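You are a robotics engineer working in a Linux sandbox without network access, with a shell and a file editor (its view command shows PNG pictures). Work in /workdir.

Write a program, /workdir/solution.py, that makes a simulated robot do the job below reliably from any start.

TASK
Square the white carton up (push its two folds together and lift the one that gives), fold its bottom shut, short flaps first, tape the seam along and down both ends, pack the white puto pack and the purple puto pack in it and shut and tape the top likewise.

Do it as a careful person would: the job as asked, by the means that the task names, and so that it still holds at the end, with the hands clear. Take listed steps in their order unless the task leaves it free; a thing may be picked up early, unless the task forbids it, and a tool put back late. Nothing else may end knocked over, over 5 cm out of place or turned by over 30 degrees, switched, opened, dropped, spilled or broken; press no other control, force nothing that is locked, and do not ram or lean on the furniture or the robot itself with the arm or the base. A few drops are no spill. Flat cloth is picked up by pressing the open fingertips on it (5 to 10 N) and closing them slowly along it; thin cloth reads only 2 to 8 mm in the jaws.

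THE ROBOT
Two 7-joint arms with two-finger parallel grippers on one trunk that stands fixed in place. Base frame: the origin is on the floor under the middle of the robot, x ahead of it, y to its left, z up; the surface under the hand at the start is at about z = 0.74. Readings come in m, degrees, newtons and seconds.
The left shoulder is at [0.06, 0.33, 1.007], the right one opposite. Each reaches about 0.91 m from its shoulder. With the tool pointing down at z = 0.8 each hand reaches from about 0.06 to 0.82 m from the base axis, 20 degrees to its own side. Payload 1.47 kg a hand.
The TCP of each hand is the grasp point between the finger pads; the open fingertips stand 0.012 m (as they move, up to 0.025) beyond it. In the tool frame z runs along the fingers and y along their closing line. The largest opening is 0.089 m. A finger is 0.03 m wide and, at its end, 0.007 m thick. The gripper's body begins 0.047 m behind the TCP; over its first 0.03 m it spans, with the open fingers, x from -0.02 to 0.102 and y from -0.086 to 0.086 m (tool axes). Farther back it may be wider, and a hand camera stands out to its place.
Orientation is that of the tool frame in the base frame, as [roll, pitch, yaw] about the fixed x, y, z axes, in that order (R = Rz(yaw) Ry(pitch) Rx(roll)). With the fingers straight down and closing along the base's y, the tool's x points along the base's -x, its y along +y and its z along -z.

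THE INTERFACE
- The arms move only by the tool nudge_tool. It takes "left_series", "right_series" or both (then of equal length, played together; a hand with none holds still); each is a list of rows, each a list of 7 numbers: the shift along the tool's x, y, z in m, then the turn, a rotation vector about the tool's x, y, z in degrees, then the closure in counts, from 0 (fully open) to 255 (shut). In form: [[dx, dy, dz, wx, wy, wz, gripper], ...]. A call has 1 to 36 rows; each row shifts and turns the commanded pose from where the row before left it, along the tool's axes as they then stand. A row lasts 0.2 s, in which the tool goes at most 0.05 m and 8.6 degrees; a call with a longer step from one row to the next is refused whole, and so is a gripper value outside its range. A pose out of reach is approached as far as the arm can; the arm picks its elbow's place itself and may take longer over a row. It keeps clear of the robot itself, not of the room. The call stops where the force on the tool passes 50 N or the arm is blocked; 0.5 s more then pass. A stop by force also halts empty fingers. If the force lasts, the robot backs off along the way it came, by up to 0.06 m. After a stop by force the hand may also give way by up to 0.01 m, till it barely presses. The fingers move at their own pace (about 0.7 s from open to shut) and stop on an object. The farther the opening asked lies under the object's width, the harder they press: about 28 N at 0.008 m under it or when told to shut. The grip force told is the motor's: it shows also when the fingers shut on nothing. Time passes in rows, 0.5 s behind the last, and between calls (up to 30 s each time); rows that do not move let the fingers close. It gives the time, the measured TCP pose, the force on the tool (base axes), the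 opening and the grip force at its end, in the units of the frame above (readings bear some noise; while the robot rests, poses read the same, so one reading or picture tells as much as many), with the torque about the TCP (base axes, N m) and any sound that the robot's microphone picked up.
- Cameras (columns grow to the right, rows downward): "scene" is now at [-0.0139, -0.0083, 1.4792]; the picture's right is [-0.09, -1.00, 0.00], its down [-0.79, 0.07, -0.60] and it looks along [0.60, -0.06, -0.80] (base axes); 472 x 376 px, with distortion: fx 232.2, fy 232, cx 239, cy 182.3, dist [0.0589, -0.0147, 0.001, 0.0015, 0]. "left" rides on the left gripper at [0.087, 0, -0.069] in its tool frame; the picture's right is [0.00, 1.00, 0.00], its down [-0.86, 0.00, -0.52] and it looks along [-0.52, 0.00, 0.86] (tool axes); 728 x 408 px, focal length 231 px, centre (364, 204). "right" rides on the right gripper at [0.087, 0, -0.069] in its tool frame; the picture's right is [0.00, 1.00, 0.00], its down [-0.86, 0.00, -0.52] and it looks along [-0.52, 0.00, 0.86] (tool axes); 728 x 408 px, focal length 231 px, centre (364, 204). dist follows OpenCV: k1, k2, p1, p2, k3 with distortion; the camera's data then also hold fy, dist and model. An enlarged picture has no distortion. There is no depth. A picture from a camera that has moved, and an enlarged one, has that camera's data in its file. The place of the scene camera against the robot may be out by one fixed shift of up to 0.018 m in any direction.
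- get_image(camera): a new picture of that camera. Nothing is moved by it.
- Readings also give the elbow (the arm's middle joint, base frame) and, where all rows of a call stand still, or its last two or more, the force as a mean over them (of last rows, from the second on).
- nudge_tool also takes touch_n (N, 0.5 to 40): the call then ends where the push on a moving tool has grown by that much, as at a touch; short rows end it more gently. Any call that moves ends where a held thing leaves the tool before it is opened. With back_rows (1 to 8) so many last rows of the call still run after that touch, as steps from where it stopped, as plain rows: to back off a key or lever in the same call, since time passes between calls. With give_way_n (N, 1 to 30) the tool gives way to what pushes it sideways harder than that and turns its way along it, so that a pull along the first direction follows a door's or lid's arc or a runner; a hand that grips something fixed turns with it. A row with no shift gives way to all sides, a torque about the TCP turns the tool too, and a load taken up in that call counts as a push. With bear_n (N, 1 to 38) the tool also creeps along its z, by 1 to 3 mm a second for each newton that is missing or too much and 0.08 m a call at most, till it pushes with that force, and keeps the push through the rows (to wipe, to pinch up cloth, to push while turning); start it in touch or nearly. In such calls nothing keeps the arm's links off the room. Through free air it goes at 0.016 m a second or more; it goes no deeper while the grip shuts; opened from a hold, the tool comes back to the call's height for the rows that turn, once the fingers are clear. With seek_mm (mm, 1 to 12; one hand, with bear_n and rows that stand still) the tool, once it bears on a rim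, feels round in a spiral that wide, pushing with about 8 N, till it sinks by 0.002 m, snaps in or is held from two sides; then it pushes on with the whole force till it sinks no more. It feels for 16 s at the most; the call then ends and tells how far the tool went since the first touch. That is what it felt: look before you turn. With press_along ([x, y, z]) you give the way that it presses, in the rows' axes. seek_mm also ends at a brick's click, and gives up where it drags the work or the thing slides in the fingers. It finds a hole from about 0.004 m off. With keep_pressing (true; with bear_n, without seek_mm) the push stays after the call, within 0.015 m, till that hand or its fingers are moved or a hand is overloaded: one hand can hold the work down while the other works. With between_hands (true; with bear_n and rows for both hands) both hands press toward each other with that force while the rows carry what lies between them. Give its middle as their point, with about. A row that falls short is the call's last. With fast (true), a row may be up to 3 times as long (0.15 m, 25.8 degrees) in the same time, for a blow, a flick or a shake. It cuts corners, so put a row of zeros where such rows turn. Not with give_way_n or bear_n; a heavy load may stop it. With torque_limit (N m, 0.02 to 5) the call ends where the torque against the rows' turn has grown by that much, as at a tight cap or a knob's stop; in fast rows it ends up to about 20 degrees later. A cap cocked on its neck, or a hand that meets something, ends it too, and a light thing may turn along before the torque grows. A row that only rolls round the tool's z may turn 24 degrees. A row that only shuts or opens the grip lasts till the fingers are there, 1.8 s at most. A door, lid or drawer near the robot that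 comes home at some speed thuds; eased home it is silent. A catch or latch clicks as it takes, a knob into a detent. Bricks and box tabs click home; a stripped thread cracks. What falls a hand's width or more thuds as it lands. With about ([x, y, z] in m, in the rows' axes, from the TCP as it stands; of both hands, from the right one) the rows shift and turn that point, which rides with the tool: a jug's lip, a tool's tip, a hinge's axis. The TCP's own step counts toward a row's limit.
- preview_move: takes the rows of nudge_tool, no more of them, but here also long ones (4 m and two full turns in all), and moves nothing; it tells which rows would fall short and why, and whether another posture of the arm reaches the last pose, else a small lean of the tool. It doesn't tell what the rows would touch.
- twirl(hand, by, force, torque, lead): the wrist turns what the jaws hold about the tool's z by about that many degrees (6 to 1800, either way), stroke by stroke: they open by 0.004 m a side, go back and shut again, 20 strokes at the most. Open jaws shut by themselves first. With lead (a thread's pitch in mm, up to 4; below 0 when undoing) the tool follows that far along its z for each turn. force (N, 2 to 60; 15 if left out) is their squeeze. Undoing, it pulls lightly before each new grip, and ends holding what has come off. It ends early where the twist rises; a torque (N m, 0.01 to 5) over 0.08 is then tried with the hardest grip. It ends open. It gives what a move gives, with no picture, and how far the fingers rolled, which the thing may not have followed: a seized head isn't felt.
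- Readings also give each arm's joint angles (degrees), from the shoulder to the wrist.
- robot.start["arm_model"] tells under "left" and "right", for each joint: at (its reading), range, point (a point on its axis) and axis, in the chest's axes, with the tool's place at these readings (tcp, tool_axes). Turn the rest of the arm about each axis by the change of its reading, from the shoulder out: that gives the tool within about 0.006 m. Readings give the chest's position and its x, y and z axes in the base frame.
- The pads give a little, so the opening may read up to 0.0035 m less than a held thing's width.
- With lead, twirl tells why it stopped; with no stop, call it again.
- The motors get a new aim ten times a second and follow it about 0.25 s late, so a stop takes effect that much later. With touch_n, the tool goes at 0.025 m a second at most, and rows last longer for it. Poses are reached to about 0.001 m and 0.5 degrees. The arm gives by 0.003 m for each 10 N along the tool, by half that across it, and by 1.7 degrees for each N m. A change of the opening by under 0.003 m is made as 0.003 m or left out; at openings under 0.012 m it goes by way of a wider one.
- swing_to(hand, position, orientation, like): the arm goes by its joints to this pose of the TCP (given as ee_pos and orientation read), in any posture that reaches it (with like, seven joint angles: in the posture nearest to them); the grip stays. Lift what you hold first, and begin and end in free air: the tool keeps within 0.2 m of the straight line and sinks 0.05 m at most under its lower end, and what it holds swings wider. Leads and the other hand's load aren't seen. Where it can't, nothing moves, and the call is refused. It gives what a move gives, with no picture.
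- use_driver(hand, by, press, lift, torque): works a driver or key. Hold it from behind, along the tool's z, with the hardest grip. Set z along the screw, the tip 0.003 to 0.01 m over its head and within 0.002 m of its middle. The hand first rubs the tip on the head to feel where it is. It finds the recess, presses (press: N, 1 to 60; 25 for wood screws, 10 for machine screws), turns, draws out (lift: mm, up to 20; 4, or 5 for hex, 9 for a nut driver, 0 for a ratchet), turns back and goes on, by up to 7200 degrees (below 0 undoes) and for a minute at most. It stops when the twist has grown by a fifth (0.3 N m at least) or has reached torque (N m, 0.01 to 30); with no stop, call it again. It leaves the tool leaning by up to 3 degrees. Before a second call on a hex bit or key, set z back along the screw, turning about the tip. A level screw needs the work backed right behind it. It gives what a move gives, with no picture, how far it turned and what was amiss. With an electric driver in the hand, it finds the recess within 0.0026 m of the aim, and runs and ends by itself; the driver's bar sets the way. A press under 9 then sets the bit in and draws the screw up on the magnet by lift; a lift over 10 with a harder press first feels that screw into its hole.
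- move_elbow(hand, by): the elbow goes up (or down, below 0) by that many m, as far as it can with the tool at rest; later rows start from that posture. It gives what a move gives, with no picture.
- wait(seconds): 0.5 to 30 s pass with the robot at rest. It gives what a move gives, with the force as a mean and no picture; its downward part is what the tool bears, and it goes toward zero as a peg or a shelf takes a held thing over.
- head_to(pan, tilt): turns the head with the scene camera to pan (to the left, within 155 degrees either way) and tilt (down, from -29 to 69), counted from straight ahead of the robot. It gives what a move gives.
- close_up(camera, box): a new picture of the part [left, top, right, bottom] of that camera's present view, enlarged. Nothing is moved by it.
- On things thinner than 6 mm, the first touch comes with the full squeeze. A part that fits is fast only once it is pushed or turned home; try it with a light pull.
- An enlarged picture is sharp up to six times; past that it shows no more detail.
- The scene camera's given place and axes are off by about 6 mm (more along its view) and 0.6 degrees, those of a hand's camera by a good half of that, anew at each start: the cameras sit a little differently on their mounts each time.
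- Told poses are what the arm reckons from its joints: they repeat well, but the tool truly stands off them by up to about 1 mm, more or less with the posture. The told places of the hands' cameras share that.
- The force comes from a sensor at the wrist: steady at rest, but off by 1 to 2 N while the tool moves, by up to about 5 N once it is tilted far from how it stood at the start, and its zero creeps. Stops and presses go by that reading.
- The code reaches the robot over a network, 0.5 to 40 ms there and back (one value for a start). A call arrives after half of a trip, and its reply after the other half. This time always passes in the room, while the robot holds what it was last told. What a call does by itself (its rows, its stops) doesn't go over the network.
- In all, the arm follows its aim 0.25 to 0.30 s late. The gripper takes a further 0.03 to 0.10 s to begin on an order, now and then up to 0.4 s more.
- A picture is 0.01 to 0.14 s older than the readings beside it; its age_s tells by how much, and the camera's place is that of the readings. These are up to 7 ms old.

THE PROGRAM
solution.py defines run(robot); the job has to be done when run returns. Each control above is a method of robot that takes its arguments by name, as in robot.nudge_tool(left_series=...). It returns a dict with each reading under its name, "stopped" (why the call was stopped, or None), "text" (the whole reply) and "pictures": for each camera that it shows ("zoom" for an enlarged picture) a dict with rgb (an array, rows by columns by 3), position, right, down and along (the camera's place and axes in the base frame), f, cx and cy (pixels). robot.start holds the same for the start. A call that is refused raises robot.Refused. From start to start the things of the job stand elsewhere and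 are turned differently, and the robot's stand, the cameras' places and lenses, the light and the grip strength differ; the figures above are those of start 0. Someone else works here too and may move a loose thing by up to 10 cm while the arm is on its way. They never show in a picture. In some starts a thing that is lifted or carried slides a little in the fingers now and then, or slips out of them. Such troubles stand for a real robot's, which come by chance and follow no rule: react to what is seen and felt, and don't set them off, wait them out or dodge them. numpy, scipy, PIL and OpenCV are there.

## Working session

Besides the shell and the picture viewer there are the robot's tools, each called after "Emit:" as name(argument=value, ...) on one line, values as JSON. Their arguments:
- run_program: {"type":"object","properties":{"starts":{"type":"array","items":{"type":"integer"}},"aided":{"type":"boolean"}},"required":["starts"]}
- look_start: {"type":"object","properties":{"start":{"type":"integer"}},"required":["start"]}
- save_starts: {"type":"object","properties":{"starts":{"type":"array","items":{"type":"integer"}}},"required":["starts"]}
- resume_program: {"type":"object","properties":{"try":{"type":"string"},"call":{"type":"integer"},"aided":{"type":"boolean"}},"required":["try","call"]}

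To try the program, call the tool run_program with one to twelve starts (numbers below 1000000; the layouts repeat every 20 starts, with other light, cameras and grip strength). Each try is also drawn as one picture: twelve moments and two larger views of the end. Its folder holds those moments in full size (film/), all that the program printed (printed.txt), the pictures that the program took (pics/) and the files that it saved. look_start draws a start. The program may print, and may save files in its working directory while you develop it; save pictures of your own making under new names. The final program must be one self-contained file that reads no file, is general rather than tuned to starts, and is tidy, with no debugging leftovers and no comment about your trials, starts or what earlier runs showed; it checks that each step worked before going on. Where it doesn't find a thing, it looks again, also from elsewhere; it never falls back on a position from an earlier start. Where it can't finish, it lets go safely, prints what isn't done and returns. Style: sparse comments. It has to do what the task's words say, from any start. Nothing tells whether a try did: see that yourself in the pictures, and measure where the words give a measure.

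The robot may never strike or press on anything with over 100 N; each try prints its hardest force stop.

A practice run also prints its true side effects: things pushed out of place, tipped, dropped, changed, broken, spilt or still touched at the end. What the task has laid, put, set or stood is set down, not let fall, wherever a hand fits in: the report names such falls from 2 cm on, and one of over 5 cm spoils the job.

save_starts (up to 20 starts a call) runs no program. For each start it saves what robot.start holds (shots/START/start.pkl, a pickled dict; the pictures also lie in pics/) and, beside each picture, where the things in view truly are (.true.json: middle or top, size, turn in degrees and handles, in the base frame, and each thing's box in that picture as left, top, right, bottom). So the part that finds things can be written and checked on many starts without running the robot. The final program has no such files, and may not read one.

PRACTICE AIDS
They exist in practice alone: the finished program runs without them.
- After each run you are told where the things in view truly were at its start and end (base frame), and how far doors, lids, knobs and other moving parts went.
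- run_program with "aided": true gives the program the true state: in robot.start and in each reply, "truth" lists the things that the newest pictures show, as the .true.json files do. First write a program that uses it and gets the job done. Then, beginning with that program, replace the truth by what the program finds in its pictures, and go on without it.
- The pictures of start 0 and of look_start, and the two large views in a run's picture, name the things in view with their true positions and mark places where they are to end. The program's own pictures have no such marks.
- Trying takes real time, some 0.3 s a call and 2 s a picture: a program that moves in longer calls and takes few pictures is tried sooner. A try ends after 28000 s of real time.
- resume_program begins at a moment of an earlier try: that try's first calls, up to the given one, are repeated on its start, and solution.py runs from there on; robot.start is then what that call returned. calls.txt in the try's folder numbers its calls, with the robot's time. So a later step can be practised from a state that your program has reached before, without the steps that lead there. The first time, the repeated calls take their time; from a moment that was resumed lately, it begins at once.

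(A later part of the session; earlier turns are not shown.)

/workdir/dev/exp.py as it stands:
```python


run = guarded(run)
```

```bash
cd /workdir && cp -r dev/src dev/src_065; sed -n '/^423 put_gun/,/carry/p' runs/065_start43/log.txt | sed 's/  */ /g; s/\b0\./\./g; s/; the commanded.*//' | cut -c1-150 | head -90
```

```text
423 put_gun:1154 SW r[.413 -.376 1.151] F[0 .3 4.2] q[ 33 -65 -27 145 -37 55 -158] !! heard: thud stopped (right hand): the held thing left the tool 
tape the bottom: stopped (right hand): the held thing left the tool
428 look:718 SW l[.41 .102 1.08 ] F[0 -.1 -.1] q[19 -18 6 119 16 73 111] 
433 look:718 SW r[.41 -.418 1.08 ] F[-.5 1.6 2.9] q[-19 -19 -4 118 13 87 66] 
435 look:718 l[.41 .102 1.08 ] F[-.1 -.2 .4] q[19 -18 6 119 16 73 111] r[.409 -.418 1.08 ] F[-.5 1.6 2.9] q[-19 -19 -4 118 13 87 66] 
 V67 carton inverted [ .411 -.126] -1.2
 V67 taped True
441 find:700 r[.451 -.444 1.059] F[.7 -.8 .7] q[-3 -37 -15 145 -0 41 -18] 
 V68 thing tape gun right [ .451 -.418] 81 s=.14
456 find:700 r[.439 -.45 1.06 ] F[-.4 -.1 0 ] q[-4 -39 -16 146 -0 42 -18] 
 V69 thing tape gun right [ .45 -.418] 80 s=.14
473 make_way:690 l[.441 .21 1.06 ] F[.3 .1 .8] q[27 -37 -4 145 -20 45 34] 
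475 find:700 r[.44 -.149 1.059] F[.4 .2 0 ] q[ 0 -36 27 142 3 43 25] 
 V70 thing tape gun right [ .448 -.417] 81 s=.55
483 find:700 r[.408 -.417 1.059] F[-.3 -.2 -.1] q[-4 -49 -12 152 -2 46 -13] 
 V71 thing tape gun right [ .449 -.418] 81 s=.36
500 drag_gun:1053 r[.444 -.375 1.063] F[.3 1 -1.2] q[20 -19 -15 120 -20 80 -80] 
511 drag_gun:1054 r[.444 -.375 .824] F[-.2 .5 1.2] row 23 (right hand): touch 
512 drag_gun:1056 r[.444 -.375 .824] F[-3.4 -.5 9.5] e[0 -0 4] 
514 drag_gun:1057 r[.445 -.339 .822] F[-.2 -1.3 6.2] e[2 -0 2] 
516 drag_gun:1058 r[.443 -.339 1.061] F[-.1 0 .1] 
520 find:700 r[.408 -.381 1.061] F[.1 -1.1 1.3] q[-2 -50 -8 153 -2 46 -7] 
 V72 thing tape gun right [ .451 -.391] 81 s=.37
533 upend_gun:1079 r[.448 -.52 1.021] F[-.2 1.3 -1.1] q[22 -13 -44 118 -10 72 -99] 
535 grip_gun:1027 r[.448 -.52 .821] F[-.1 0 .2] 
538 grip_gun:1028 r[.449 -.52 .771] F[-.2 -.1 .1] 
539 grip_gun:1030 r[.448 -.52 .771] F[-.8 -.1 .2] 
542 upend_gun:1081 r[.448 -.519 1.067] F[-.2 -.1 .5] row 16 (right hand): the held thing left the tool 
lay the tape gun aside: stopped in row 16 (right hand): the held thing left the tool
547 look:718 SW r[.411 -.386 1.08 ] F[-.6 -.1 .1] q[-16 -21 -2 120 14 86 70] 
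550 look:718 l[.411 .134 1.08 ] F[-.3 -.3 -.9] q[16 -20 4 121 16 75 106] r[.411 -.386 1.08 ] F[-.5 -.3 .4] q[-16 -21 -2 120 14 86 70] 
 V75 carton inverted [ .408 -.09 ] .6
555 find:700 r[.411 -.391 1.059] F[.4 -.8 1 ] q[ 1 -50 -12 153 -6 46 -6] 
 V76 thing tape gun over [ .368 -.352] -34 s=.43
559 find:700 r[.328 -.351 1.059] F[.1 0 -.7] q[ 0 -73 -5 161 -4 60 -1] 
 V77 thing tape gun over [ .367 -.352] -34 s=.53
565 drag_gun:1053 r[.39 -.387 1.064] F[-.7 1 -.1] q[-23 -25 3 125 15 85 67] 
576 drag_gun:1054 r[.391 -.388 .827] F[.1 -.1 -.1] row 23 (right hand): touch 
577 drag_gun:1056 r[.392 -.389 .826] F[.4 -2.7 5.9] e[1 -1 3] 
578 drag_gun:1056 r[.392 -.389 .826] F[-.2 -2.1 8.7] e[1 -1 4] 
580 drag_gun:1057 r[.392 -.441 .826] F[-.3 1.8 9.1] e[1 1 4] 
583 drag_gun:1058 r[.391 -.44 1.06 ] F[.1 -.4 -.3] 
586 find:700 r[.328 -.404 1.061] F[.7 -1.1 .7] q[-6 -70 -12 159 -6 60 -12] 
 V78 thing tape gun over [ .368 -.399] -34 s=.52
596 upend_gun:1079 r[.271 -.314 1.019] F[0 1 -1] q[-12 -57 11 150 9 86 27] 
598 grip_gun:1027 r[.27 -.314 .819] F[-.2 .2 0 ] 
600 grip_gun:1028 r[.273 -.314 .77 ] F[0 0 .1] 
601 grip_gun:1030 r[.273 -.314 .77 ] F[-.7 .2 .2] 
616 upend_gun:1081 r[.517 -.464 1.051] F[-.2 -1.9 -2 ] 
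619 upend_gun:1082 r[.517 -.465 1.013] F[-.7 -1.9 -.1] row 15 (right hand): touch 
626 upend_gun:1087 r[.317 -.477 .792] F[-.2 -.7 7.1] e[2 -2 3] 
627 upend_gun:1088 r[.316 -.477 .79 ] F[-1.5 -.2 4 ] row 4 (right hand): touch 
628 leave_gun:1038 r[.315 -.477 .789] F[-.1 0 .2] 
629 leave_gun:1039 r[.313 -.476 .849] F[0 -.2 -.1] 
632 leave_gun:1040 r[.311 -.475 1.07 ] F[-.1 -.1 -.1] 
636 find:700 SW r[.45 -.451 1.06 ] F[-.1 -1 .9] q[-22 -35 1 144 17 43 -31] 
637 find:700 r[.45 -.45 1.06] F[0 -1 .8] q[-22 -35 1 144 17 43 -31] 
 V79 thing tape gun right [ .447 -.447] 3 s=.39
652 slide_gun:1044 r[.39 -.467 1.02 ] F[-.1 1.2 -.8] q[-27 -24 4 131 2 72 -27] 
654 grip_gun:1027 r[.39 -.466 .819] F[.2 .2 .1] 
657 grip_gun:1028 r[.39 -.467 .769] F[.2 -.1 .1] 
658 grip_gun:1030 r[.39 -.467 .769] F[0 .4 0 ] 
660 slide_gun:1046 r[.432 -.47 .77 ] F[-.3 0 -1.7] 
662 leave_gun:1038 r[.433 -.471 .77 ] F[-.1 -.1 -.1] 
664 leave_gun:1039 r[.432 -.47 .831] F[-.1 0 -.1] 
666 leave_gun:1040 r[.433 -.471 1.05 ] F[-.1 .1 -.4] 
667 find:700 r[.45 -.451 1.06 ] F[.2 -1.2 1 ] q[-22 -35 0 144 17 43 -32] 
 V80 thing tape gun right [ .49 -.445] 2 s=.57
672 approach:730 SW l[.402 .116 1.041] F[.1 .3 .7] q[23 -41 2 157 60 32 58] 
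677 approach:730 l[.402 .116 1.041] F[0 0 .2] q[23 -41 2 157 60 32 58] r[.405 -.297 1.04 ] F[-1.6 -.3 .6] q[-25 -38 0 150 55 72 31] 
679 carry:934 l[.402 .071 .88 ] F[.1 .5 0 ] r[.405 -.252 .881] F[.3 0 .3] 
```

```bash
cd /workdir && grep -E "take_gun|put_gun|tape_first_end.*SW|held_gun" runs/065_start43/log.txt | sed 's/  */ /g; s/\b0\./\./g; s/; the commanded.*//' | cut -c1-160 | head -26;  grep -E "take_gun|put_gun|tape_first_end.*SW|held_gun" runs/065_start42/log.txt | sed 's/  */ /g; s/\b0\./\./g; s/; the commanded.*//' | cut -c1-160 | sed -n 10,24p
```

```text
330 tape_first_end:1193 SW r[.433 -.464 1.069] F[.2 -1.4 1.6] q[-32 -44 5 154 45 36 -59] 
 V63 held_gun pitch .5 grip [-3. -4. 4.]
348 take_gun:1138 r[.419 -.379 1.071] F[.3 -1.5 -2.6] q[-30 -59 18 160 44 38 -41] 
352 take_gun:1140 SW r[.411 -.372 1.155] F[.2 -1.3 -2.7] q[ 35 -67 -27 145 -40 56 -155] 
 V64 held_gun pitch -.5 grip [-2. -5. 2.]
422 put_gun:1153 r[.413 -.376 1.153] F[-.7 .4 4.6] e[0 0 4] q[ 33 -65 -27 145 -37 55 -158] 
423 put_gun:1154 SW r[.413 -.376 1.151] F[0 .3 4.2] q[ 33 -65 -27 145 -37 55 -158] !! heard: thud stopped (right hand): the held thing left the tool 
927 tape_first_end:1193 SW r[.432 -.464 1.069] F[.4 -1.4 1.4] q[-32 -45 5 154 45 36 -59] 
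 V139 held_gun pitch .5 grip [-3. -4. 5.]
946 take_gun:1138 r[.42 -.38 1.071] F[.4 -1.6 -2.6] q[-30 -59 18 160 44 38 -41] 
949 take_gun:1140 SW r[.41 -.374 1.081] F[.3 -1.6 -2.7] q[ 30 -70 -33 158 -46 47 -154] 
 V140 held_gun pitch -.5 grip [-2. -5. 3.]
1023 put_gun:1153 r[.411 -.378 1.074] F[-.1 .4 .1] q[ 29 -68 -33 158 -45 46 -155] 
1026 put_gun:1154 SW r[.42 -.38 1.07] F[.2 .3 .2] q[-28 -58 16 161 42 36 -40] 
 V141 held_gun pitch -4.0 grip [-8. -5. 6.]
1029 put_gun:1156 r[.426 -.473 .839] F[-.2 -.7 .4] q[57 -58 -86 170 38 -35 -93] !! the right forearm leant on something, up to 48 N | hardest press of base, tru
 V142 held_gun pitch -4.0 grip [-8. -5. 5.]
1037 put_gun:1156 r[.428 -.473 .846] F[-.2 -.2 .2] q[56 -54 -85 170 34 -33 -87] !! the right forearm leant on something, up to 43 N | hardest press of base, tru
 V143 held_gun pitch -4.0 grip [-8. -5. 5.]
1046 put_gun:1156 r[.412 -.466 .816] F[1.1 -1.5 .8] q[59 -58 -91 171 35 -37 -90] !! the right forearm leant on something, up to 105 N | hardest press of base, t
 V144 held_gun pitch -7.0 grip [-10. -5. 7.]
1066 put_gun:1156 r[.425 -.47 .862] F[0 -.1 .3] q[52 -60 -81 172 39 -35 -93] !! the right forearm leant on something, up to 47 N | hardest press of base, trunk 
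 V145 held_gun pitch -7.0 grip [-10. -5. 7.]
1074 put_gun:1156 r[.425 -.474 .842] F[0 -.5 .2] q[56 -62 -90 171 31 -38 -92] !! the right forearm leant on something, up to 48 N | hardest press of base, trunk
 V146 held_gun pitch -7.0 grip [-10. -5. 7.]
1082 put_gun:1156 r[.422 -.475 .841] F[-.4 -1 -.4] q[55 -64 -89 171 33 -38 -95] !! the right forearm leant on something, up to 39 N | hardest press of base, tru
421 put_gun:1157 r[.432 -.519 .771] F[.4 .1 2 ] row 5 (right hand): touch 
693 tape_first_end:1193 SW r[.433 -.521 1.069] F[0 .1 .6] q[-39 -37 2 148 48 40 -70] 
 V128 held_gun pitch .5 grip [-2. -1. 2.]
712 take_gun:1138 r[.42 -.38 1.071] F[0 0 -3.5] q[-34 -59 20 160 48 39 -44] 
715 take_gun:1140 SW r[.411 -.374 1.081] F[-.2 0 -3.5] q[ 31 -69 -32 157 -46 47 -154] 
 V129 held_gun pitch -18.0 grip [-12. -. 20.]
722 put_gun:1153 r[.391 -.375 1.091] F[0 0 -3.7] q[ 37 -60 -30 143 -33 69 -159] 
726 put_gun:1154 SW r[.42 -.38 1.07] F[0 -.2 -3.4] q[-34 -59 20 160 49 40 -45] 
 V130 held_gun pitch -23.0 grip [-16. -. 21.]
729 put_gun:1156 r[.419 -.52 .809] F[-.2 -.2 -3.3] q[-24 10 -25 160 124 66 -168] 
730 put_gun:1157 r[.419 -.52 .793] F[-.8 -.6 -.8] row 5 (right hand): touch 
752 tape_first_end:1193 SW r[.431 -.52 1.068] F[.2 .3 .1] q[-40 -37 2 148 49 40 -70] 
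 V138 held_gun pitch .5 grip [-2. -1. 3.]
771 take_gun:1138 r[.42 -.38 1.071] F[.1 .3 -4 ] q[-34 -60 20 160 49 40 -45] 
774 take_gun:1140 SW r[.41 -.372 1.081] F[0 .1 -3.7] q[ 30 -69 -32 158 -46 47 -154] 
```

```bash
cd /workdir && cat dev/build.sh && wc -l dev/src/*.py && cat dev/src/a_motion.py
```

```text
#!/bin/bash
# build.sh: solution.py for practice (with logging and dev/exp.py); build.sh final: without them
cd /workdir; S=dev/src; cat $S/a_motion.py $S/b_see.py $S/b_eyes.py $S/c_job.py > solution.py
[ "$1" = final ] || cat $S/d_log.py dev/exp.py >> solution.py; python3 -m py_compile solution.py
  311 dev/src/a_motion.py
  190 dev/src/b_eyes.py
  152 dev/src/b_see.py
   74 dev/src/b_truth.py
  675 dev/src/c_job.py
   81 dev/src/d_log.py
 1483 total
import itertools

import cv2
import numpy as np
from scipy import ndimage
from scipy.spatial.transform import Rotation

X, Y, Z = np.eye(3)
HANDS = ("left", "right")
SIDE = {"left": 1, "right": -1}
TABLE = 0.74
OPENING = 0.0887
ELBOW_BOUND = -0.54           # the right elbow stays left of this, off the wall
TIP = 0.0245                  # shut fingertips beyond the TCP
CAMERA = np.array([0.09, 0, -0.08])


class Trouble(Exception):
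    """A step did not come out as it should."""


def vec(*a):
    return np.array(a, float)


def unit(a):
    return a / np.linalg.norm(a)


def cos(deg):
    return np.cos(np.radians(deg))


def sin(deg):
    return np.sin(np.radians(deg))


def turn(axis, deg):
    return Rotation.from_rotvec(unit(axis) * np.radians(deg)).as_matrix()


def heading(deg):
    return vec(cos(deg), sin(deg), 0)


def wrap(deg, period=360):
    return (deg + period / 2) % period - period / 2


def frame(z, x):
    z = unit(z)
    x = unit(x - z * (x @ z))
    return np.column_stack([x, np.cross(z, x), z])


def rotvec(R):
    return Rotation.from_matrix(R).as_rotvec()


def closure(gap):
    return int(round(255 * (1 - gap / OPENING)))


class Arm:
    """Kinematics of one arm, to choose postures that last through a move."""

    def __init__(self, model, chest):
        self.zero = np.radians(model["at"])
        self.limits = np.radians(model["range"])
        self.points = np.array(model["point"]) + chest
        self.axes = np.array([unit(np.array(a, float)) for a in model["axis"]])
        self.tcp = np.array(model["tcp"]) + chest
        self.tool = np.array(model["tool_axes"]).T

    def chain(self, q):
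        turns = Rotation.from_rotvec(self.axes * (q - self.zero)[:, None]).as_matrix()
        R, t, points, axes = np.eye(3), np.zeros(3), [], []
        for r, point, axis in zip(turns, self.points, self.axes):
            points.append(R @ point + t)
            axes.append(R @ axis)
            t, R = t + R @ (point - r @ point), R @ r
        return R @ self.tcp + t, R @ self.tool, np.array(points), np.array(axes)

    def step(self, q, p, R, elbow=Z):
        at, tool, points, axes = self.chain(q)
        J = np.vstack([np.cross(axes, at - points).T, 0.3 * axes.T])
        miss = np.r_[p - at, 0.3 * rotvec(R @ tool.T)]
        size = np.linalg.norm(miss)
        dq = J.T @ np.linalg.solve(J @ J.T + 1e-4 * np.eye(6), miss * min(1, 0.1 / (size + 1e-9)))
        idle = np.linalg.svd(J)[2][-1]
        rise = idle[:3] @ np.cross(axes[:3], points[3] - points[:3]) @ elbow
        return dq, size, idle * np.clip(3 * rise, -0.1, 0.1)

    def solve(self, q, p, R, elbow):
        """A posture near q for the pose, with the elbow drawn that way."""
        for i in range(50):
            dq, miss, drift = self.step(q, p, R, elbow)
            q = np.clip(q + dq + drift * (i < 42), *self.limits.T)
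        return q if miss < 0.002 else None

    def room(self, q):
        """Degrees to the nearest joint limit; less with a straight wrist or the elbow near wall or mast."""
        limit = np.degrees(np.minimum(q - self.limits[:, 0], self.limits[:, 1] - q)).min()
        x, y, _ = self.chain(q)[2][3]
        return min(limit, 8 + abs(np.degrees(q[5])), 500 * (y - ELBOW_BOUND), 500 * (np.hypot(x + 0.08, y) - 0.1))

    def sweep(self, q0, q1):
        """How far to the right the hand gets in a swing between two postures."""
        poses = [self.chain(q)[:2] for q in np.linspace(q0, q1, 12)[1:-1]]
        return min((p + R @ part)[1] - 0.03 for p, R in poses for part in (0.02 * Z, CAMERA))

    def follow(self, q, poses):
        """The posture after these poses, and the least room on the way."""
        p0, R0 = self.chain(q)[:2]
        margin = 90.0
        for p, R, *_ in poses:
            w = rotvec(R @ R0.T)
            n = 1 + int(max(np.linalg.norm(p - p0) / 0.04, np.linalg.norm(w) / 0.15))
            for s in np.arange(1, n + 1) / n:
                for _ in range(3):
                    dq, miss, _ = self.step(q, p0 + s * (p - p0), Rotation.from_rotvec(s * w).as_matrix() @ R0)
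                    q = q + dq
                margin = min(margin, self.room(q) if miss < 0.003 else -90)
            if margin < 0:
                break
            p0, R0 = p, R
        return q, margin


class Hands:
    """Moves the tools through poses (position, axes[, closure]) of the base frame."""

    def __init__(self, robot):
        self.robot, self.now = robot, robot.start
        chest = vec(*robot.start["chest position"])
        self.arms = {h: Arm(robot.start["arm_model"][h], chest) for h in HANDS}
        self.aim = {h: self.pose(h) for h in HANDS}
        self.grip = {h: max(0, closure(self.gap(h))) for h in HANDS}
        self.zero = {h: vec(*self.now[h + "_wrist_force"]) for h in HANDS}
        self.load = dict.fromkeys(HANDS)
        self.wall = -0.6

    def pose(self, h):
        R = Rotation.from_euler("xyz", self.now[h + "_orientation"], degrees=True).as_matrix()
        return vec(*self.now[h + "_ee_pos"]), R

    def force(self, h):
        return vec(*self.now[h + "_wrist_force"]) - self.zero[h]

    def tare(self, *hands):
        for h in hands:
            self.zero[h] = vec(*self.now[h + "_wrist_force"])

    def heard(self, sound):
        return any(line.startswith("heard") and sound in line for line in self.now["text"].splitlines())

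    def gap(self, h):
        return self.now[h + "_finger_gap"]

    def joints(self, h):
        return np.radians(self.now[h + "_joint angles"])

    def wait(self, seconds):
        self.now = self.robot.wait(seconds=seconds)

    def rows(self, paths, step, twist):
        rows, at = {h: [] for h in paths}, dict(self.aim)
        for stage in zip(*paths.values()):
            legs, n = {}, 1
            for h, (p, R, *grip) in zip(paths, stage):
                self.grip[h] = grip[0] if grip else self.grip[h]
                p0, R0 = at[h]
                legs[h], at[h] = (R0, p - p0, rotvec(R0.T @ R)), (p, R)
                n = max(n, np.linalg.norm(p - p0) / step, np.degrees(np.linalg.norm(legs[h][2])) / twist)
            n = int(np.ceil(n - 1e-6))
            for h, (R0, shift, w) in legs.items():
                for i in range(n):
                    R = R0 @ Rotation.from_rotvec(w * i / n).as_matrix()
                    rows[h].append([*(R.T @ shift / n).tolist(), *np.degrees(w / n).tolist(), self.grip[h]])
        return rows, at

    def move(self, paths, step=0.03, twist=7.0, touch=None):
        """Plays the hands' paths together. Returns whether a touch of that force ended them."""
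        rows, end = self.rows(paths, step, twist)
        began = {h: (self.aim[h][0], np.linalg.norm(self.force(h))) for h in paths}
        count = len(next(iter(rows.values())))
        size = -(-count // -(-count // 36))
        for i in range(0, count, size):
            series = {h + "_series": r[i:i + size] for h, r in rows.items()}
            self.now = self.robot.nudge_tool(**series, **({"touch_n": touch} if touch else {}))
            stopped, short = self.now["stopped"], "out of reach" in self.now["text"]
            if stopped or short:
                break
        self.aim = {**end, **{h: self.pose(h) for h in paths if stopped or short}}
        if stopped and touch and "as much as was asked" in stopped:
            return True
        if stopped and "left the tool" in stopped:
            if not any(self.load[h] for h in paths):
                return self.move(paths, step, twist, touch)
            self.load.update(dict.fromkeys(paths))
        if stopped or short:
            raise Trouble(stopped or "an arm fell short of its aim")
        for h, (start, load) in began.items():
            if max(load, np.linalg.norm(self.force(h))) < 3:
                self.trim(h, end[h][0] - start)
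        return False

    def trim(self, h, way):
        """Rows are relative, so a miss after a long free move shows how the aim is really turned."""
        (p, R), at = self.aim[h], self.pose(h)[0]
        if np.linalg.norm(way) > 0.06 and np.linalg.norm(at - p) > 0.0012:
            self.aim[h] = at, Rotation.from_rotvec(np.cross(way, at - p) / (way @ way + 0.02)).as_matrix() @ R

    def go(self, h, *path, **how):
        return self.move({h: path}, **how)

    def shift(self, shifts, **how):
        return self.move({h: [(self.aim[h][0] + d, self.aim[h][1])] for h, d in shifts.items()}, **how)

    def bear(self, h, way, force, give):
        """Presses on until the tool pushes that way with the force; it gives by about so many mm per N."""
        for _ in range(10):
            lack = force + self.force(h) @ way
            if lack < 1.5:
                return
            self.shift({h: way * min(lack * give / 1000, 0.004)}, step=0.003)
        raise Trouble(f"the {h} hand finds nothing to bear on")

    def close(self, h, grip):
        self.go(h, (*self.aim[h], grip))

    def swing(self, h, p, R, q, halve=True):
        """Changes to the posture by the joints: further left if the wall is near, in halves if need be."""
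        arm, start = self.arms[h], self.aim[h][0]
        lack = self.wall + 0.03 - arm.sweep(self.joints(h), q)
        if lack > 0 and max(p[1], start[1]) < -0.3:
            aside = (lack + 0.02) * Y
            self.shift({h: aside})
            self.swing(h, p + aside, R, arm.follow(q, [(p + aside, R)])[0], halve)
            return self.go(h, (p, R))
        angles = Rotation.from_matrix(R).as_euler("xyz", degrees=True)
        try:
            self.now = self.robot.swing_to(hand=h, position=p.tolist(), orientation=angles.tolist(),
                                           like=np.degrees(q).tolist())
        except self.robot.Refused as why:
            halfway = (self.joints(h) + q) / 2
            at, axes = arm.chain(halfway)[:2]
            if not halve or np.linalg.norm(at - (start + p) / 2) > 0.25:
                raise Trouble(f"the {h} arm can't swing there: {why}")
            self.swing(h, vec(*at[:2], max(at[2], min(p[2], start[2]))), axes, halfway, False)
            return self.swing(h, p, R, q, False)
        if self.now["stopped"] or np.linalg.norm(self.pose(h)[0] - p) > 0.01:
            self.aim[h] = self.pose(h)
            raise Trouble(self.now["stopped"] or f"the {h} arm's swing fell short")
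        self.aim[h] = (p, R)
        rise = arm.chain(q)[2][3, 2] - self.now[h + "_elbow"][2]
        if abs(rise) > 0.025:
            self.now = self.robot.move_elbow(hand=h, by=rise)

    def adopt(self, h, posture, *poses, elbow=np.zeros(3)):
        """Swings to the last pose so that going back through them leads to that posture at the first."""
        q = self.arms[h].solve(np.radians(posture), *poses[0][:2], elbow)
        if q is None:
            raise Trouble(f"out of the {h} arm's reach")
        self.swing(h, *poses[-1][:2], self.arms[h].follow(q, poses)[0])

    def posture(self, h, path):
        """A posture at the path's start, elbow high, from which the arm can follow all of it."""
        arm, best = self.arms[h], (0, None)
        for aside, roll in itertools.product((0, 20, -20, 40, -40), (0, -110, 110)):
            q = arm.solve(np.radians([0, 0, 0, 110, 0, 70, roll]), *path[0][:2], cos(aside) * Z + sin(aside) * Y)
            margin = -90 if q is None else arm.follow(q, path)[1]
            if margin > best[0] + 2:
                best = (margin, q)
            if best[0] > 18:
                break
        if best[1] is None:
            raise Trouble(f"out of the {h} arm's reach")
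        return best

    def easiest(self, h, plans):
        """Of plans that each begin with a path, the first that the arm follows with ease, or else the best."""
        best = 0, None
        for plan in plans:
            try:
                best = max(best, (self.posture(h, plan[0])[0], plan), key=lambda pair: pair[0])
            except Trouble:
                continue
            if best[0] > 10:
                break
        if best[1] is None:
            raise Trouble(f"out of the {h} arm's reach")
        return best[1]

    def travel(self, paths):
        """Goes through free air to the start of each path: straight if the posture stays good."""
        straight = {}
        for h, path in paths.items():
            arm, (margin, q) = self.arms[h], self.posture(h, path)
            reached, room = arm.follow(self.joints(h), path[:1])
            room = min(room, arm.follow(reached, path)[1])
            drop = arm.chain(q)[2][3, 2] - arm.chain(reached)[2][3, 2]
            half_turn = np.linalg.norm(rotvec(path[0][1] @ self.aim[h][1].T)) > 2.9
            if room < min(15, margin - 3) or drop > 0.02 or half_turn:
                self.swing(h, *path[0][:2], q)
            p, R, *grip = path[0]
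            if not (np.allclose(p, self.aim[h][0]) and np.allclose(R, self.aim[h][1]) and grip in ([], [self.grip[h]])):
                straight[h] = path[:1]
        if straight:
            self.move(straight, step=0.04, twist=8.0)
        self.tare(*paths)
```

```bash
cd /workdir && sed -n 1,420p dev/src/c_job.py
```

```text
# ---- the job

PACKS, GUN = ("white pack", "purple pack"), "tape gun"
END, TAIL = 0.113, 0.051                  # half the seam, and the tape's length down each end
WALL, TOP = 6.0, 7.0                      # the roller's press in N
TAKING_POSTURE = (-30, 14, 2, 143, 130, 27, -157)
TAPING_POSTURE = (46, -54, -28, 140, -38, 48, -156)
BRACING_POSTURE = (-22, 100, 100, 85, -50, 72, -68)


def by_tip(point, R, *grip, tip=TIP):
    return (point - tip * R[:, 2], R, *grip)


def leaning(out, lean, x):
    """The tool pointing down with its body leaning towards out."""
    return frame(-cos(lean) * Z - sin(lean) * out, x)


class Job:
    def __init__(self, robot):
        self.hands, self.eyes = Hands(robot), Eyes(robot)
        self.places = {}
        self.box = self.intended = self.hold = None

    # ---- looking

    def overhead(self, at):
        return vec(min(at[0], 0.66) - 0.04, max(at[1], self.hands.wall + 0.12), TABLE + 0.32), turn(Y, -31) @ FORWARD, 0

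    def make_way(self, h, at):
        """Takes the other hand out of the way of a hand that is to go there."""
        other = HANDS[h == "left"]
        if SIDE[other] * (self.hands.aim[other][0][1] - at[1]) < 0.28:
            self.hands.travel({other: [self.overhead(vec(0.48, at[1] + 0.36 * SIDE[other]))]})

    def find(self, name):
        """Looks down on the thing: where it was last seen, then from one place after another."""
        stations = [vec(0.48, y, TABLE) for y in ((-0.45, -0.15, 0.15) if name == GUN else (0.2, 0.5, -0.1))]
        sightings = []
        for at in ([self.places[name].centre] if name in self.places else []) + stations:
            for _ in range(2):
                h = HANDS[int(at[1] < (-0.02 if name == GUN else -0.12))]
                self.make_way(h, at)
                self.hands.travel({h: [self.overhead(at)]})
                seen = self.eyes.thing(name, h, at, wide=True)
                if not seen or name != GUN or np.linalg.norm(seen.centre - at) < 0.08:
                    break
                at = seen.centre
            sightings += [seen] * bool(seen)
            if seen and seen.score > 0.3:
                break
        if not sightings:
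            raise Trouble(f"the {name} is nowhere to be seen")
        self.places[name] = max(sightings, key=lambda place: place.score)
        return self.places[name]

    def look(self):
        """Finds the carton with a hand camera at each end: as it was meant to become, or else as it was."""
        guesses = [box for box in (self.intended, self.box) if box]
        for back in (0, 0, 0.06):
            x, y, _ = guesses[0].centre
            self.hands.travel({h: [(vec(x - back, np.clip(y, -0.16, 0.05) + 0.26 * SIDE[h], 1.08 + back),
                                    leaning(SIDE[h] * Y, 15, SIDE[h] * Y), 0)] for h in HANDS})
            seen = self.eyes.carton(*guesses)
            if seen and seen.near(guesses[0], 0.05):
                break
            guesses = [seen] if seen else [self.eyes.search(box) for box in guesses]
        if not seen:
            raise Trouble("the carton is nowhere to be seen")
        self.box, self.intended = seen, None
        return seen

    def approach(self, paths):
        self.hands.travel(paths)
        if self.eyes.moved(self.box):
            raise Trouble("the carton has been moved")

    def survey(self):
        hands = self.hands
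        hands.shift({h: (1.08 - hands.aim[h][0][2]) * Z for h in HANDS})
        hands.travel({"left": [self.overhead(vec(0.48, 0.2))], "right": [self.overhead(vec(0.48, -0.45))]})
        self.box = self.eyes.search(Box(vec(0, 0), 0, "flat"))
        for name in PACKS:
            self.find(name)
        self.home = self.find(GUN)
        hands.wall = self.eyes.table_end(self.home)
        flat = self.look()
        if self.eyes.reversed(flat):
            self.box = flat.at(flat.centre, wrap(flat.yaw + 180))
        self.spot = vec(np.clip(flat.centre[0] - 0.02, 0.41, 0.50), -0.16, TABLE)
        self.bench = vec(min(self.spot[0], 0.48), -0.09, TABLE)
        self.stand = Place(vec(np.clip(self.home.centre[0], 0.49, self.spot[0] + 0.08), max(-0.5, hands.wall + 0.18)), 3.0)
        self.raised = vec(self.spot[0] + 0.01, -0.38, TABLE + 0.33), HELD

    # ---- the packs

    def take_pack(self, name, height, offset=0.0):
        """Grips a pack with the TCP that high over its foot."""
        hands, level = self.hands, 0.17

        def grasp(z):
            R = frame(-Z, heading(wrap(self.places[name].yaw - 20, 180) + 20))
            return self.places[name].centre + z * Z - offset * R[:, 0], R, 0

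        for _ in range(8):
            expected = self.places[name]
            self.make_way("left", expected.centre)
            hands.travel({"left": [grasp(level), grasp(height)]})
            seen = self.eyes.thing(name, "left", expected.centre)
            still = seen and seen.near(expected, 0.015)
            if still and level < 0.17:
                break
            level = 0.1 if still else 0.17
            if not seen:
                hands.shift({"left": 0.15 * Z})
            self.places[name] = seen or self.find(name)
        else:
            raise Trouble(f"the {name} isn't seen clearly")
        hands.go("left", grasp(0.075))
        if hands.go("left", grasp(height), touch=4, step=0.004):
            raise Trouble(f"a finger came down on the {name}")
        hands.close("left", 125)
        if abs(hands.gap("left") - 0.055) > 0.005:
            raise Trouble(f"missed the {name}")
        hands.load["left"], self.held_at = name, height

    def set_pack(self, to):
        """Sets the pack down there, or further left if something is in the way."""
        hands, name = self.hands, self.hands.load["left"]
        for place in (to, to + 0.07 * Y, to + 0.14 * Y):
            p, R = hands.aim["left"]
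            high = max(p[2], TABLE + self.held_at + 0.1)
            hands.go("left", (vec(*p[:2], high), R), (vec(*place[:2], high), FORWARD), (place + (self.held_at + 0.06) * Z, FORWARD))
            hands.go("left", (place + (self.held_at - 0.003) * Z, FORWARD), touch=7, step=0.005)
            if hands.pose("left")[0][2] < TABLE + self.held_at + 0.025:
                break
        hands.load["left"], self.places[name] = None, Place(place, 0.0)
        hands.close("left", 0)
        hands.shift({"left": 0.14 * Z})

    def park(self, name, y):
        self.take_pack(name, 0.031)
        self.set_pack(vec(self.bench[0] - 0.03, y, TABLE))

    def pack(self, name, side):
        """Lowers a pack beside a long wall, rolled and weaving so that the gripper passes between the flaps."""
        hands, box = self.hands, self.box
        self.take_pack(name, 0.053, 0.012)
        out = side * box.far
        rolled = leaning(-out, 18, -box.left)
        edge = box.centre + 0.006 * Z + 0.0165 * out + 0.012 * box.left
        low = edge + 0.028 * (cos(18) * out + sin(18) * Z) - 0.053 * rolled[:, 2]
        way = [(low + up * Z - inward * out, rolled)
               for up, inward in ((0.2, 0.007), (0.075, 0.007), (0.06, 0.014), (0.03, 0.014), (0.018, 0.002), (-0.001, 0))]
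        hands.shift({"left": 0.2 * Z})
        self.approach({"left": way})
        hands.go("left", *way[1:], touch=6, step=0.005)
        if hands.pose("left")[0][2] > low[2] + 0.02:
            hands.go("left", *[pose for pose in way[::-1] if pose[0][2] > hands.aim["left"][0][2]], step=0.015)
            raise Trouble(f"the {name} caught on its way in")
        hands.load["left"] = None
        hands.close("left", closure(0.064))
        hands.shift({"left": 0.008 * Z})
        # The lower finger pushes the pack against the wall while the other passes over its lid.
        hands.close("left", closure(0.033))
        if hands.gap("left") > 0.04:
            hands.close("left", closure(0.064))
        hands.go("left", way[3], way[2], way[0], step=0.015)
        hands.go("left", (box.centre + 0.27 * Z + 0.03 * box.left, leaning(box.left, 20, -box.left), 0))
        if not self.eyes.inside(name, box, side):
            raise Trouble(f"the {name} isn't seen in the carton")
        self.look()

    # ---- squaring

    def slide_flat(self):
        """Drags the flat carton under two fingertips until it lies square in front of the robot."""
        hands, place = self.hands, self.bench - 0.03 * Y
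        stages = np.linspace(0, 1, 13)

        def at(h, s, z):
            line = heading(90 + np.clip(swivel / 2, -25, 25) + swivel * (np.clip(1.4 * s - 0.4, 0, 1) - 1))
            middle = flat.centre + (place - flat.centre) * min(1, 1.6 * s) - 0.0005 * abs(swivel) * sin(180 * s) * X
            return by_tip(middle + SIDE[h] * 0.11 * line + z * Z, leaning(SIDE[h] * line, 8, np.cross(line, Z)), 255)

        for _ in range(5):
            flat = self.box
            if np.linalg.norm(flat.centre - place) < 0.02 and abs(flat.yaw) < 6:
                return
            swivel = np.clip(-flat.yaw, -80, 80)
            self.approach({h: [at(h, 0, 0.15)] + [at(h, s, 0.01) for s in stages[::2]] for h in HANDS})
            hands.move({h: [at(h, 0, 0.018)] for h in HANDS})
            height = {}
            for h in HANDS:
                if not hands.go(h, at(h, 0, 0.002), touch=2.5, step=0.002):
                    raise Trouble("the flat carton isn't under the fingers")
                height[h] = hands.aim[h][0][2] - at(h, 0, 0)[0][2] - 0.002
            hands.move({h: [at(h, 0, height[h])] for h in HANDS})
            hands.move({h: [at(h, s, height[h]) for s in stages] for h in HANDS}, step=0.012, twist=3)
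            hands.move({h: [at(h, 1, 0.12)] for h in HANDS})
            self.box = flat.at(place, flat.yaw + swivel)
            self.look()
        raise Trouble("the flat carton doesn't follow the fingers")

    def square(self):
        """Pushes the folds together, lifts the right one and leads it past upright, since the card springs back."""
        if self.box.stance != "flat":
            return
        self.slide_flat()
        hands, flat = self.hands, self.box
        u = -flat.left

        def finger(h, point, lean):
            return by_tip(point, leaning(-SIDE[h] * u, lean, flat.far), 255)

        lean = {"left": 8, "right": 10}
        beside = {h: flat.centre - SIDE[h] * 0.206 * u for h in HANDS}
        self.approach({h: [finger(h, beside[h] + z * Z, lean[h]) for z in (0.12, 0)] for h in HANDS})
        hands.move({h: [finger(h, beside[h] + 0.011 * Z, lean[h])] for h in HANDS})
        for h in HANDS:
            hands.shift({h: -0.017 * Z}, touch=3, step=0.002)
        hands.shift({"left": 0.012 * u + 0.0003 * Z, "right": 0.0055 * Z}, step=0.004)
        if not hands.shift({"right": -0.04 * u}, touch=4, step=0.002):
            raise Trouble("the flat carton isn't between the fingers")
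        (stop, left_axes), (start, right_axes) = hands.aim["left"], hands.aim["right"]
        toe = stop + TIP * left_axes[:, 2]

        def fold(angle, press):
            return start + (0.15 - press) * (cos(angle) * u + sin(angle) * Z) - 0.15 * (cos(2) * u + sin(2) * Z), right_axes

        self.intended = Box(flat.centre - 0.075 * u, flat.yaw, "lying")
        hands.go("right", fold(2, 0.004), fold(7, 0.006), fold(8, 0.011), step=0.003)
        arc = ((15, 0.010, 8), (25, 0.007, 8), (40, 0.004, 8), (55, 0.003, 18), (70, 0.002, 27), (82, 0.002, 35), (92, 0.003, 41))
        hands.move({"right": [fold(a, press) for a, press, _ in arc],
                    "left": [finger("left", toe + 0.008 * (sin(tilt) - sin(8)) * Z, tilt) for *_, tilt in arc]}, step=0.008, twist=3)
        press = 0.003
        while hands.force("right")[2] < 7:
            press += 0.001
            if press > 0.012:
                raise Trouble("the carton's fold slipped off the finger")
            hands.go("right", fold(92, press))
        hands.shift({"left": -0.04 * u + 0.02 * Z}, step=0.01)
        hands.shift({"left": -0.14 * u + 0.16 * Z})
        hands.go("right", *[fold(a, press) for a in range(96, 121, 4)], step=0.006)
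        hands.go("right", *[fold(a, press) for a in (125, 130, 135, 140, 145)], step=0.002, touch=5)
        hands.wait(8)
        hands.go("right", *[fold(a, -0.002) for a in (130, 120, 110, 100, 90, 80)], step=0.008)
        hands.shift({"right": 0.03 * u + 0.08 * Z})
        if self.look().stance == "flat":
            raise Trouble("the carton fell flat again")

    # ---- turning over

    def carry(self, stance, place):
        """Squeezes the carton by its ends and brings it to the place; for a new stance its near side turns up."""
        hands, box = self.hands, self.box
        roll = 90 * (stance != box.stance)
        after = Box(place, 0.0, stance, OPEN, max(box.back, box.flaps[0])) if roll else box.at(place, 0.0)
        if not roll and box.near(after, 0.012) and abs(box.yaw) < 4:
            return
        lifted = max(box.height, after.height) + (0.055 if roll else 0.002)
        middle = box.centre + (box.height + 0.008) * Z - (0.015 if roll and stance == "upright" else 0) * box.far
        aim = turn(box.left, -0.37 * roll) @ -Z

        def pinch(h, half, up=0.0):
            out = SIDE[h] * box.left
            R = frame(cos(42) * aim - sin(42) * out, out)
            return middle + half * out + up * Z - R @ vec(-0.014, 0, 0.0238), R, 110

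        def carried(pose, s, height):
            R = turn(Z, -box.yaw * s) @ turn(box.left, roll * s)
            centre = box.centre + s * (after.centre - box.centre) + height * Z
            return centre + R @ (pose[0] - box.centre - box.height * Z), R @ pose[1]

        stages = np.linspace(0, 1, 16)
        self.approach({h: [pinch(h, 0.18, 0.16), pinch(h, 0.15, 0.04), pinch(h, 0.125)]
                       + [carried(pinch(h, 0.11), s, lifted) for s in stages[::3]] for h in HANDS})
        hands.move({h: [pinch(h, 0.15, 0.04), pinch(h, 0.135)] for h in HANDS})
        # A push of this size only builds up once the carton has slid against the other hand.
        if not hands.move({h: [pinch(h, 0.10)] for h in HANDS}, touch=3, step=0.003):
            raise Trouble("the carton isn't between the hands")
        hands.shift({h: -0.0035 * SIDE[h] * box.left for h in HANDS})
        held, self.intended = dict(hands.aim), after
        over = min(lifted, after.height + 0.012)
        hands.move({h: [carried(held[h], s, lifted) for s in stages] + [carried(held[h], 1, over)] for h in HANDS},
                   step=0.02, twist=6.1)
        hands.move({h: [carried(held[h], 1, after.height - (0.012 if roll else 0))] for h in HANDS}, touch=2, step=0.002)
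        hands.shift({h: 0.012 * SIDE[h] * after.left for h in HANDS}, step=0.004)
        hands.shift({h: 0.04 * SIDE[h] * after.left + 0.14 * Z for h in HANDS})
        seen = self.look()
        if seen.stance != stance or not seen.near(after, 0.03):
            raise Trouble("the carton slipped from the hands")
        if roll and seen.near(after, 0.012):
            # The hands know better where they have set it than the cameras do.
            self.eyes.bias += seen.centre - after.centre
            self.box = seen.at(after.centre, seen.yaw)

    # ---- flaps

    def check_folded(self, flaps, *sides):
        self.box = self.box.folded(flaps)
        box = self.look()
        if min(self.eyes.flap(box, heading(box.yaw + side)) for side in sides) < 40:
            raise Trouble("a flap still stands up")

    def fold_short(self):
        self.carry(self.box.stance, self.bench)
        hands, box = self.hands, self.box

        def finger(h, angle, clear=0.0, reach=0.048):
            out = SIDE[h] * box.left
            R = leaning(out, 15, out)
            normal, along = cos(angle) * out + sin(angle) * Z, cos(angle) * Z - sin(angle) * out
            hinge = box.top + 0.1115 * out - 0.003 * Z
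            return by_tip(hinge + reach * along + normal * (0.0015 + clear + 0.016 * abs(R[:, 0] @ normal)), R, 255)

        self.approach({h: [finger(h, 0, 0.03, 0.11), finger(h, 120)] for h in HANDS})
        hands.move({h: [finger(h, 0, 0.025)] for h in HANDS})
        hands.move({h: [finger(h, a) for a in range(0, 121, 10)] for h in HANDS}, step=0.008)
        hands.wait(8)
        hands.move({h: [finger(h, a) for a in (105, 90, 75, 60)] for h in HANDS}, step=0.01)
        hands.shift({h: 0.1 * Z + 0.03 * SIDE[h] * box.left for h in HANDS})
        self.check_folded((0, 65, 0, 65), 90, -90)

    def on_edge(self, out, angle, press, lean, aside=0.0):
        """The shut fingertips bearing on a long flap's free edge, which folds it without sliding the carton."""
        box = self.box
        R = leaning(out, lean, -box.far)
        edge = box.top + 0.0765 * out + 0.0755 * (cos(angle) * Z - sin(angle) * out)
        return by_tip(edge + aside * out + press * R[:, 2], R, 255)

    def fold_near(self):
        """The left hand holds both short flaps down until the near long flap has passed over their edges."""
        hands, box = self.hands, self.box
        R = leaning(box.far, 10, box.far)
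        hold = lambda z, aside=0.0: by_tip(box.top + 0.028 * box.far + aside * box.left + z * Z, R, 0, tip=0.0123)
        edge = lambda angle, press: self.on_edge(-box.far, angle, press, 25)
        self.approach({"left": [hold(0.12, 0.2), hold(0.055), hold(0)], "right": [edge(0, -0.05), edge(88, 0)]})
        hands.move({"left": [hold(0.055, 0.08), hold(0.05)], "right": [edge(0, -0.03), edge(0, -0.012)]})
        hands.go("left", hold(-0.011), step=0.01)
        hands.go("right", edge(0, 0.003), step=0.004)
        hands.go("right", *[edge(a, 0.003) for a in range(5, 31, 5)], step=0.004)
        hands.go("left", hold(0.055), hold(0.06, 0.1), hold(0.12, 0.24))
        hands.go("right", *[edge(a, 0.003) for a in (36, 42, 50, 60, 70, 80)], step=0.007)
        self.let_rise(edge)
        self.check_folded((47, 87, 0, 87), 180)

    def fold_far(self):
        hands, box = self.hands, self.box
        edge = lambda angle, press: self.on_edge(box.far, angle, press, 3, 0.004)
        self.approach({"right": [edge(0, -0.05), edge(88, 0)]})
        hands.go("right", edge(0, -0.012))
        hands.go("right", edge(0, 0.003), step=0.004)
        hands.go("right", *[edge(a, 0.003) for a in range(5, 86, 8)], step=0.006)
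        self.let_rise(edge)
        self.check_folded((47, 87, 47, 87), 0)

    def let_rise(self, edge):
        self.hands.wait(4)
        self.hands.go("right", *[edge(a, -0.002) for a in (70, 55, 40)], step=0.012)
        self.hands.shift({"right": 0.09 * Z})

    # ---- handling the tape gun

    @staticmethod
    def on_gun(place, point, axes, up=0.0):
        return place.of_gun(point) + up * Z, turn(Z, place.yaw) @ axes

    def grip_gun(self, h, p, R):
        hands = self.hands
        hands.go(h, (p + 0.05 * Z, R, 130))
        if hands.go(h, (p, R), step=0.005, touch=5) and hands.aim[h][0][2] > p[2] + 0.004:
            raise Trouble("a finger came down on the tape gun")
        hands.close(h, 255)
        if abs(hands.gap(h) - 0.021) > 0.005:
            raise Trouble("missed the tape gun's handle")
        hands.load[h] = GUN

    def leave_gun(self, h, place):
        hands = self.hands
        hands.load[h], self.hold, self.places[GUN] = None, None, place
        hands.close(h, 130)
        hands.shift({h: -0.05 * hands.aim[h][1][:, 2] + 0.01 * Z}, step=0.015)
        hands.shift({h: 0.22 * Z})

    def slide_gun(self, h, gun, place):
        grasp, end = self.on_gun(gun, HANDLE, FORWARD), self.on_gun(place, HANDLE, FORWARD, 0.001)
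        self.hands.travel({h: [(*self.on_gun(gun, HANDLE, FORWARD, 0.25), 130), grasp, end]})
        self.grip_gun(h, *grasp)
        self.hands.go(h, end, step=0.012, twist=3)
        self.leave_gun(h, place)

    def drag_gun(self, h, gun, way):
        """Draws the gun along with the fingertips pressed on its roll."""
        hands, R = self.hands, leaning(unit(way), 15, unit(way))
        tip = lambda z, s=0: by_tip(vec(*gun.of_gun(ROLL)[:2], TABLE + z) + s * way, R, 255)
        hands.travel({h: [tip(0.3), tip(0.05), tip(0.05, 1)]})
        if not hands.go(h, tip(0.035), touch=4, step=0.005):
            raise Trouble("the tape gun isn't under the fingers")
        hands.bear(h, -Z, 9, 0.5)
        hands.shift({h: way}, step=0.005, touch=20)
        hands.shift({h: (TABLE + 0.32 - hands.aim[h][0][2]) * Z})
        self.places[GUN] = Place(gun.centre + way, gun.yaw)

    def upend_gun(self, h, gun, place):
        """Lets the gun hang from its butt, turns it and lays it down nose first on its plate."""
        hands, over, length = self.hands, gun.stance == "over", 0.284
        butt, ahead = gun.of_gun(BUTT), heading(place.yaw)
        nose = place.of_gun(BUTT) * (1, 1, 0) + length * ahead + TABLE * Z
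        high = TABLE + 0.34 + (self.box.height + 0.11) * ((butt[1] - self.box.centre[1]) * (nose[1] - self.box.centre[1]) < 0)
        above, landing = vec(nose[0] - 0.2, nose[1], high), nose - 0.13 * ahead + 0.31 * Z
        tilt = -60 * over

        def path(spin, side):
            axes = lambda s, t: turn(Z, gun.yaw + s * spin) @ turn(Y, -t) @ turn(Z, side) @ FORWARD
            lay = lambda a: (nose + length * (cos(a) * Z - sin(a) * ahead), axes(1, tilt * min(1, (84 - a) / 50)))
            hang = [(vec(*butt[:2], high), axes(0, 0)), *[(above, axes(s, -30)) for s in np.linspace(0, 1, 7)],
```

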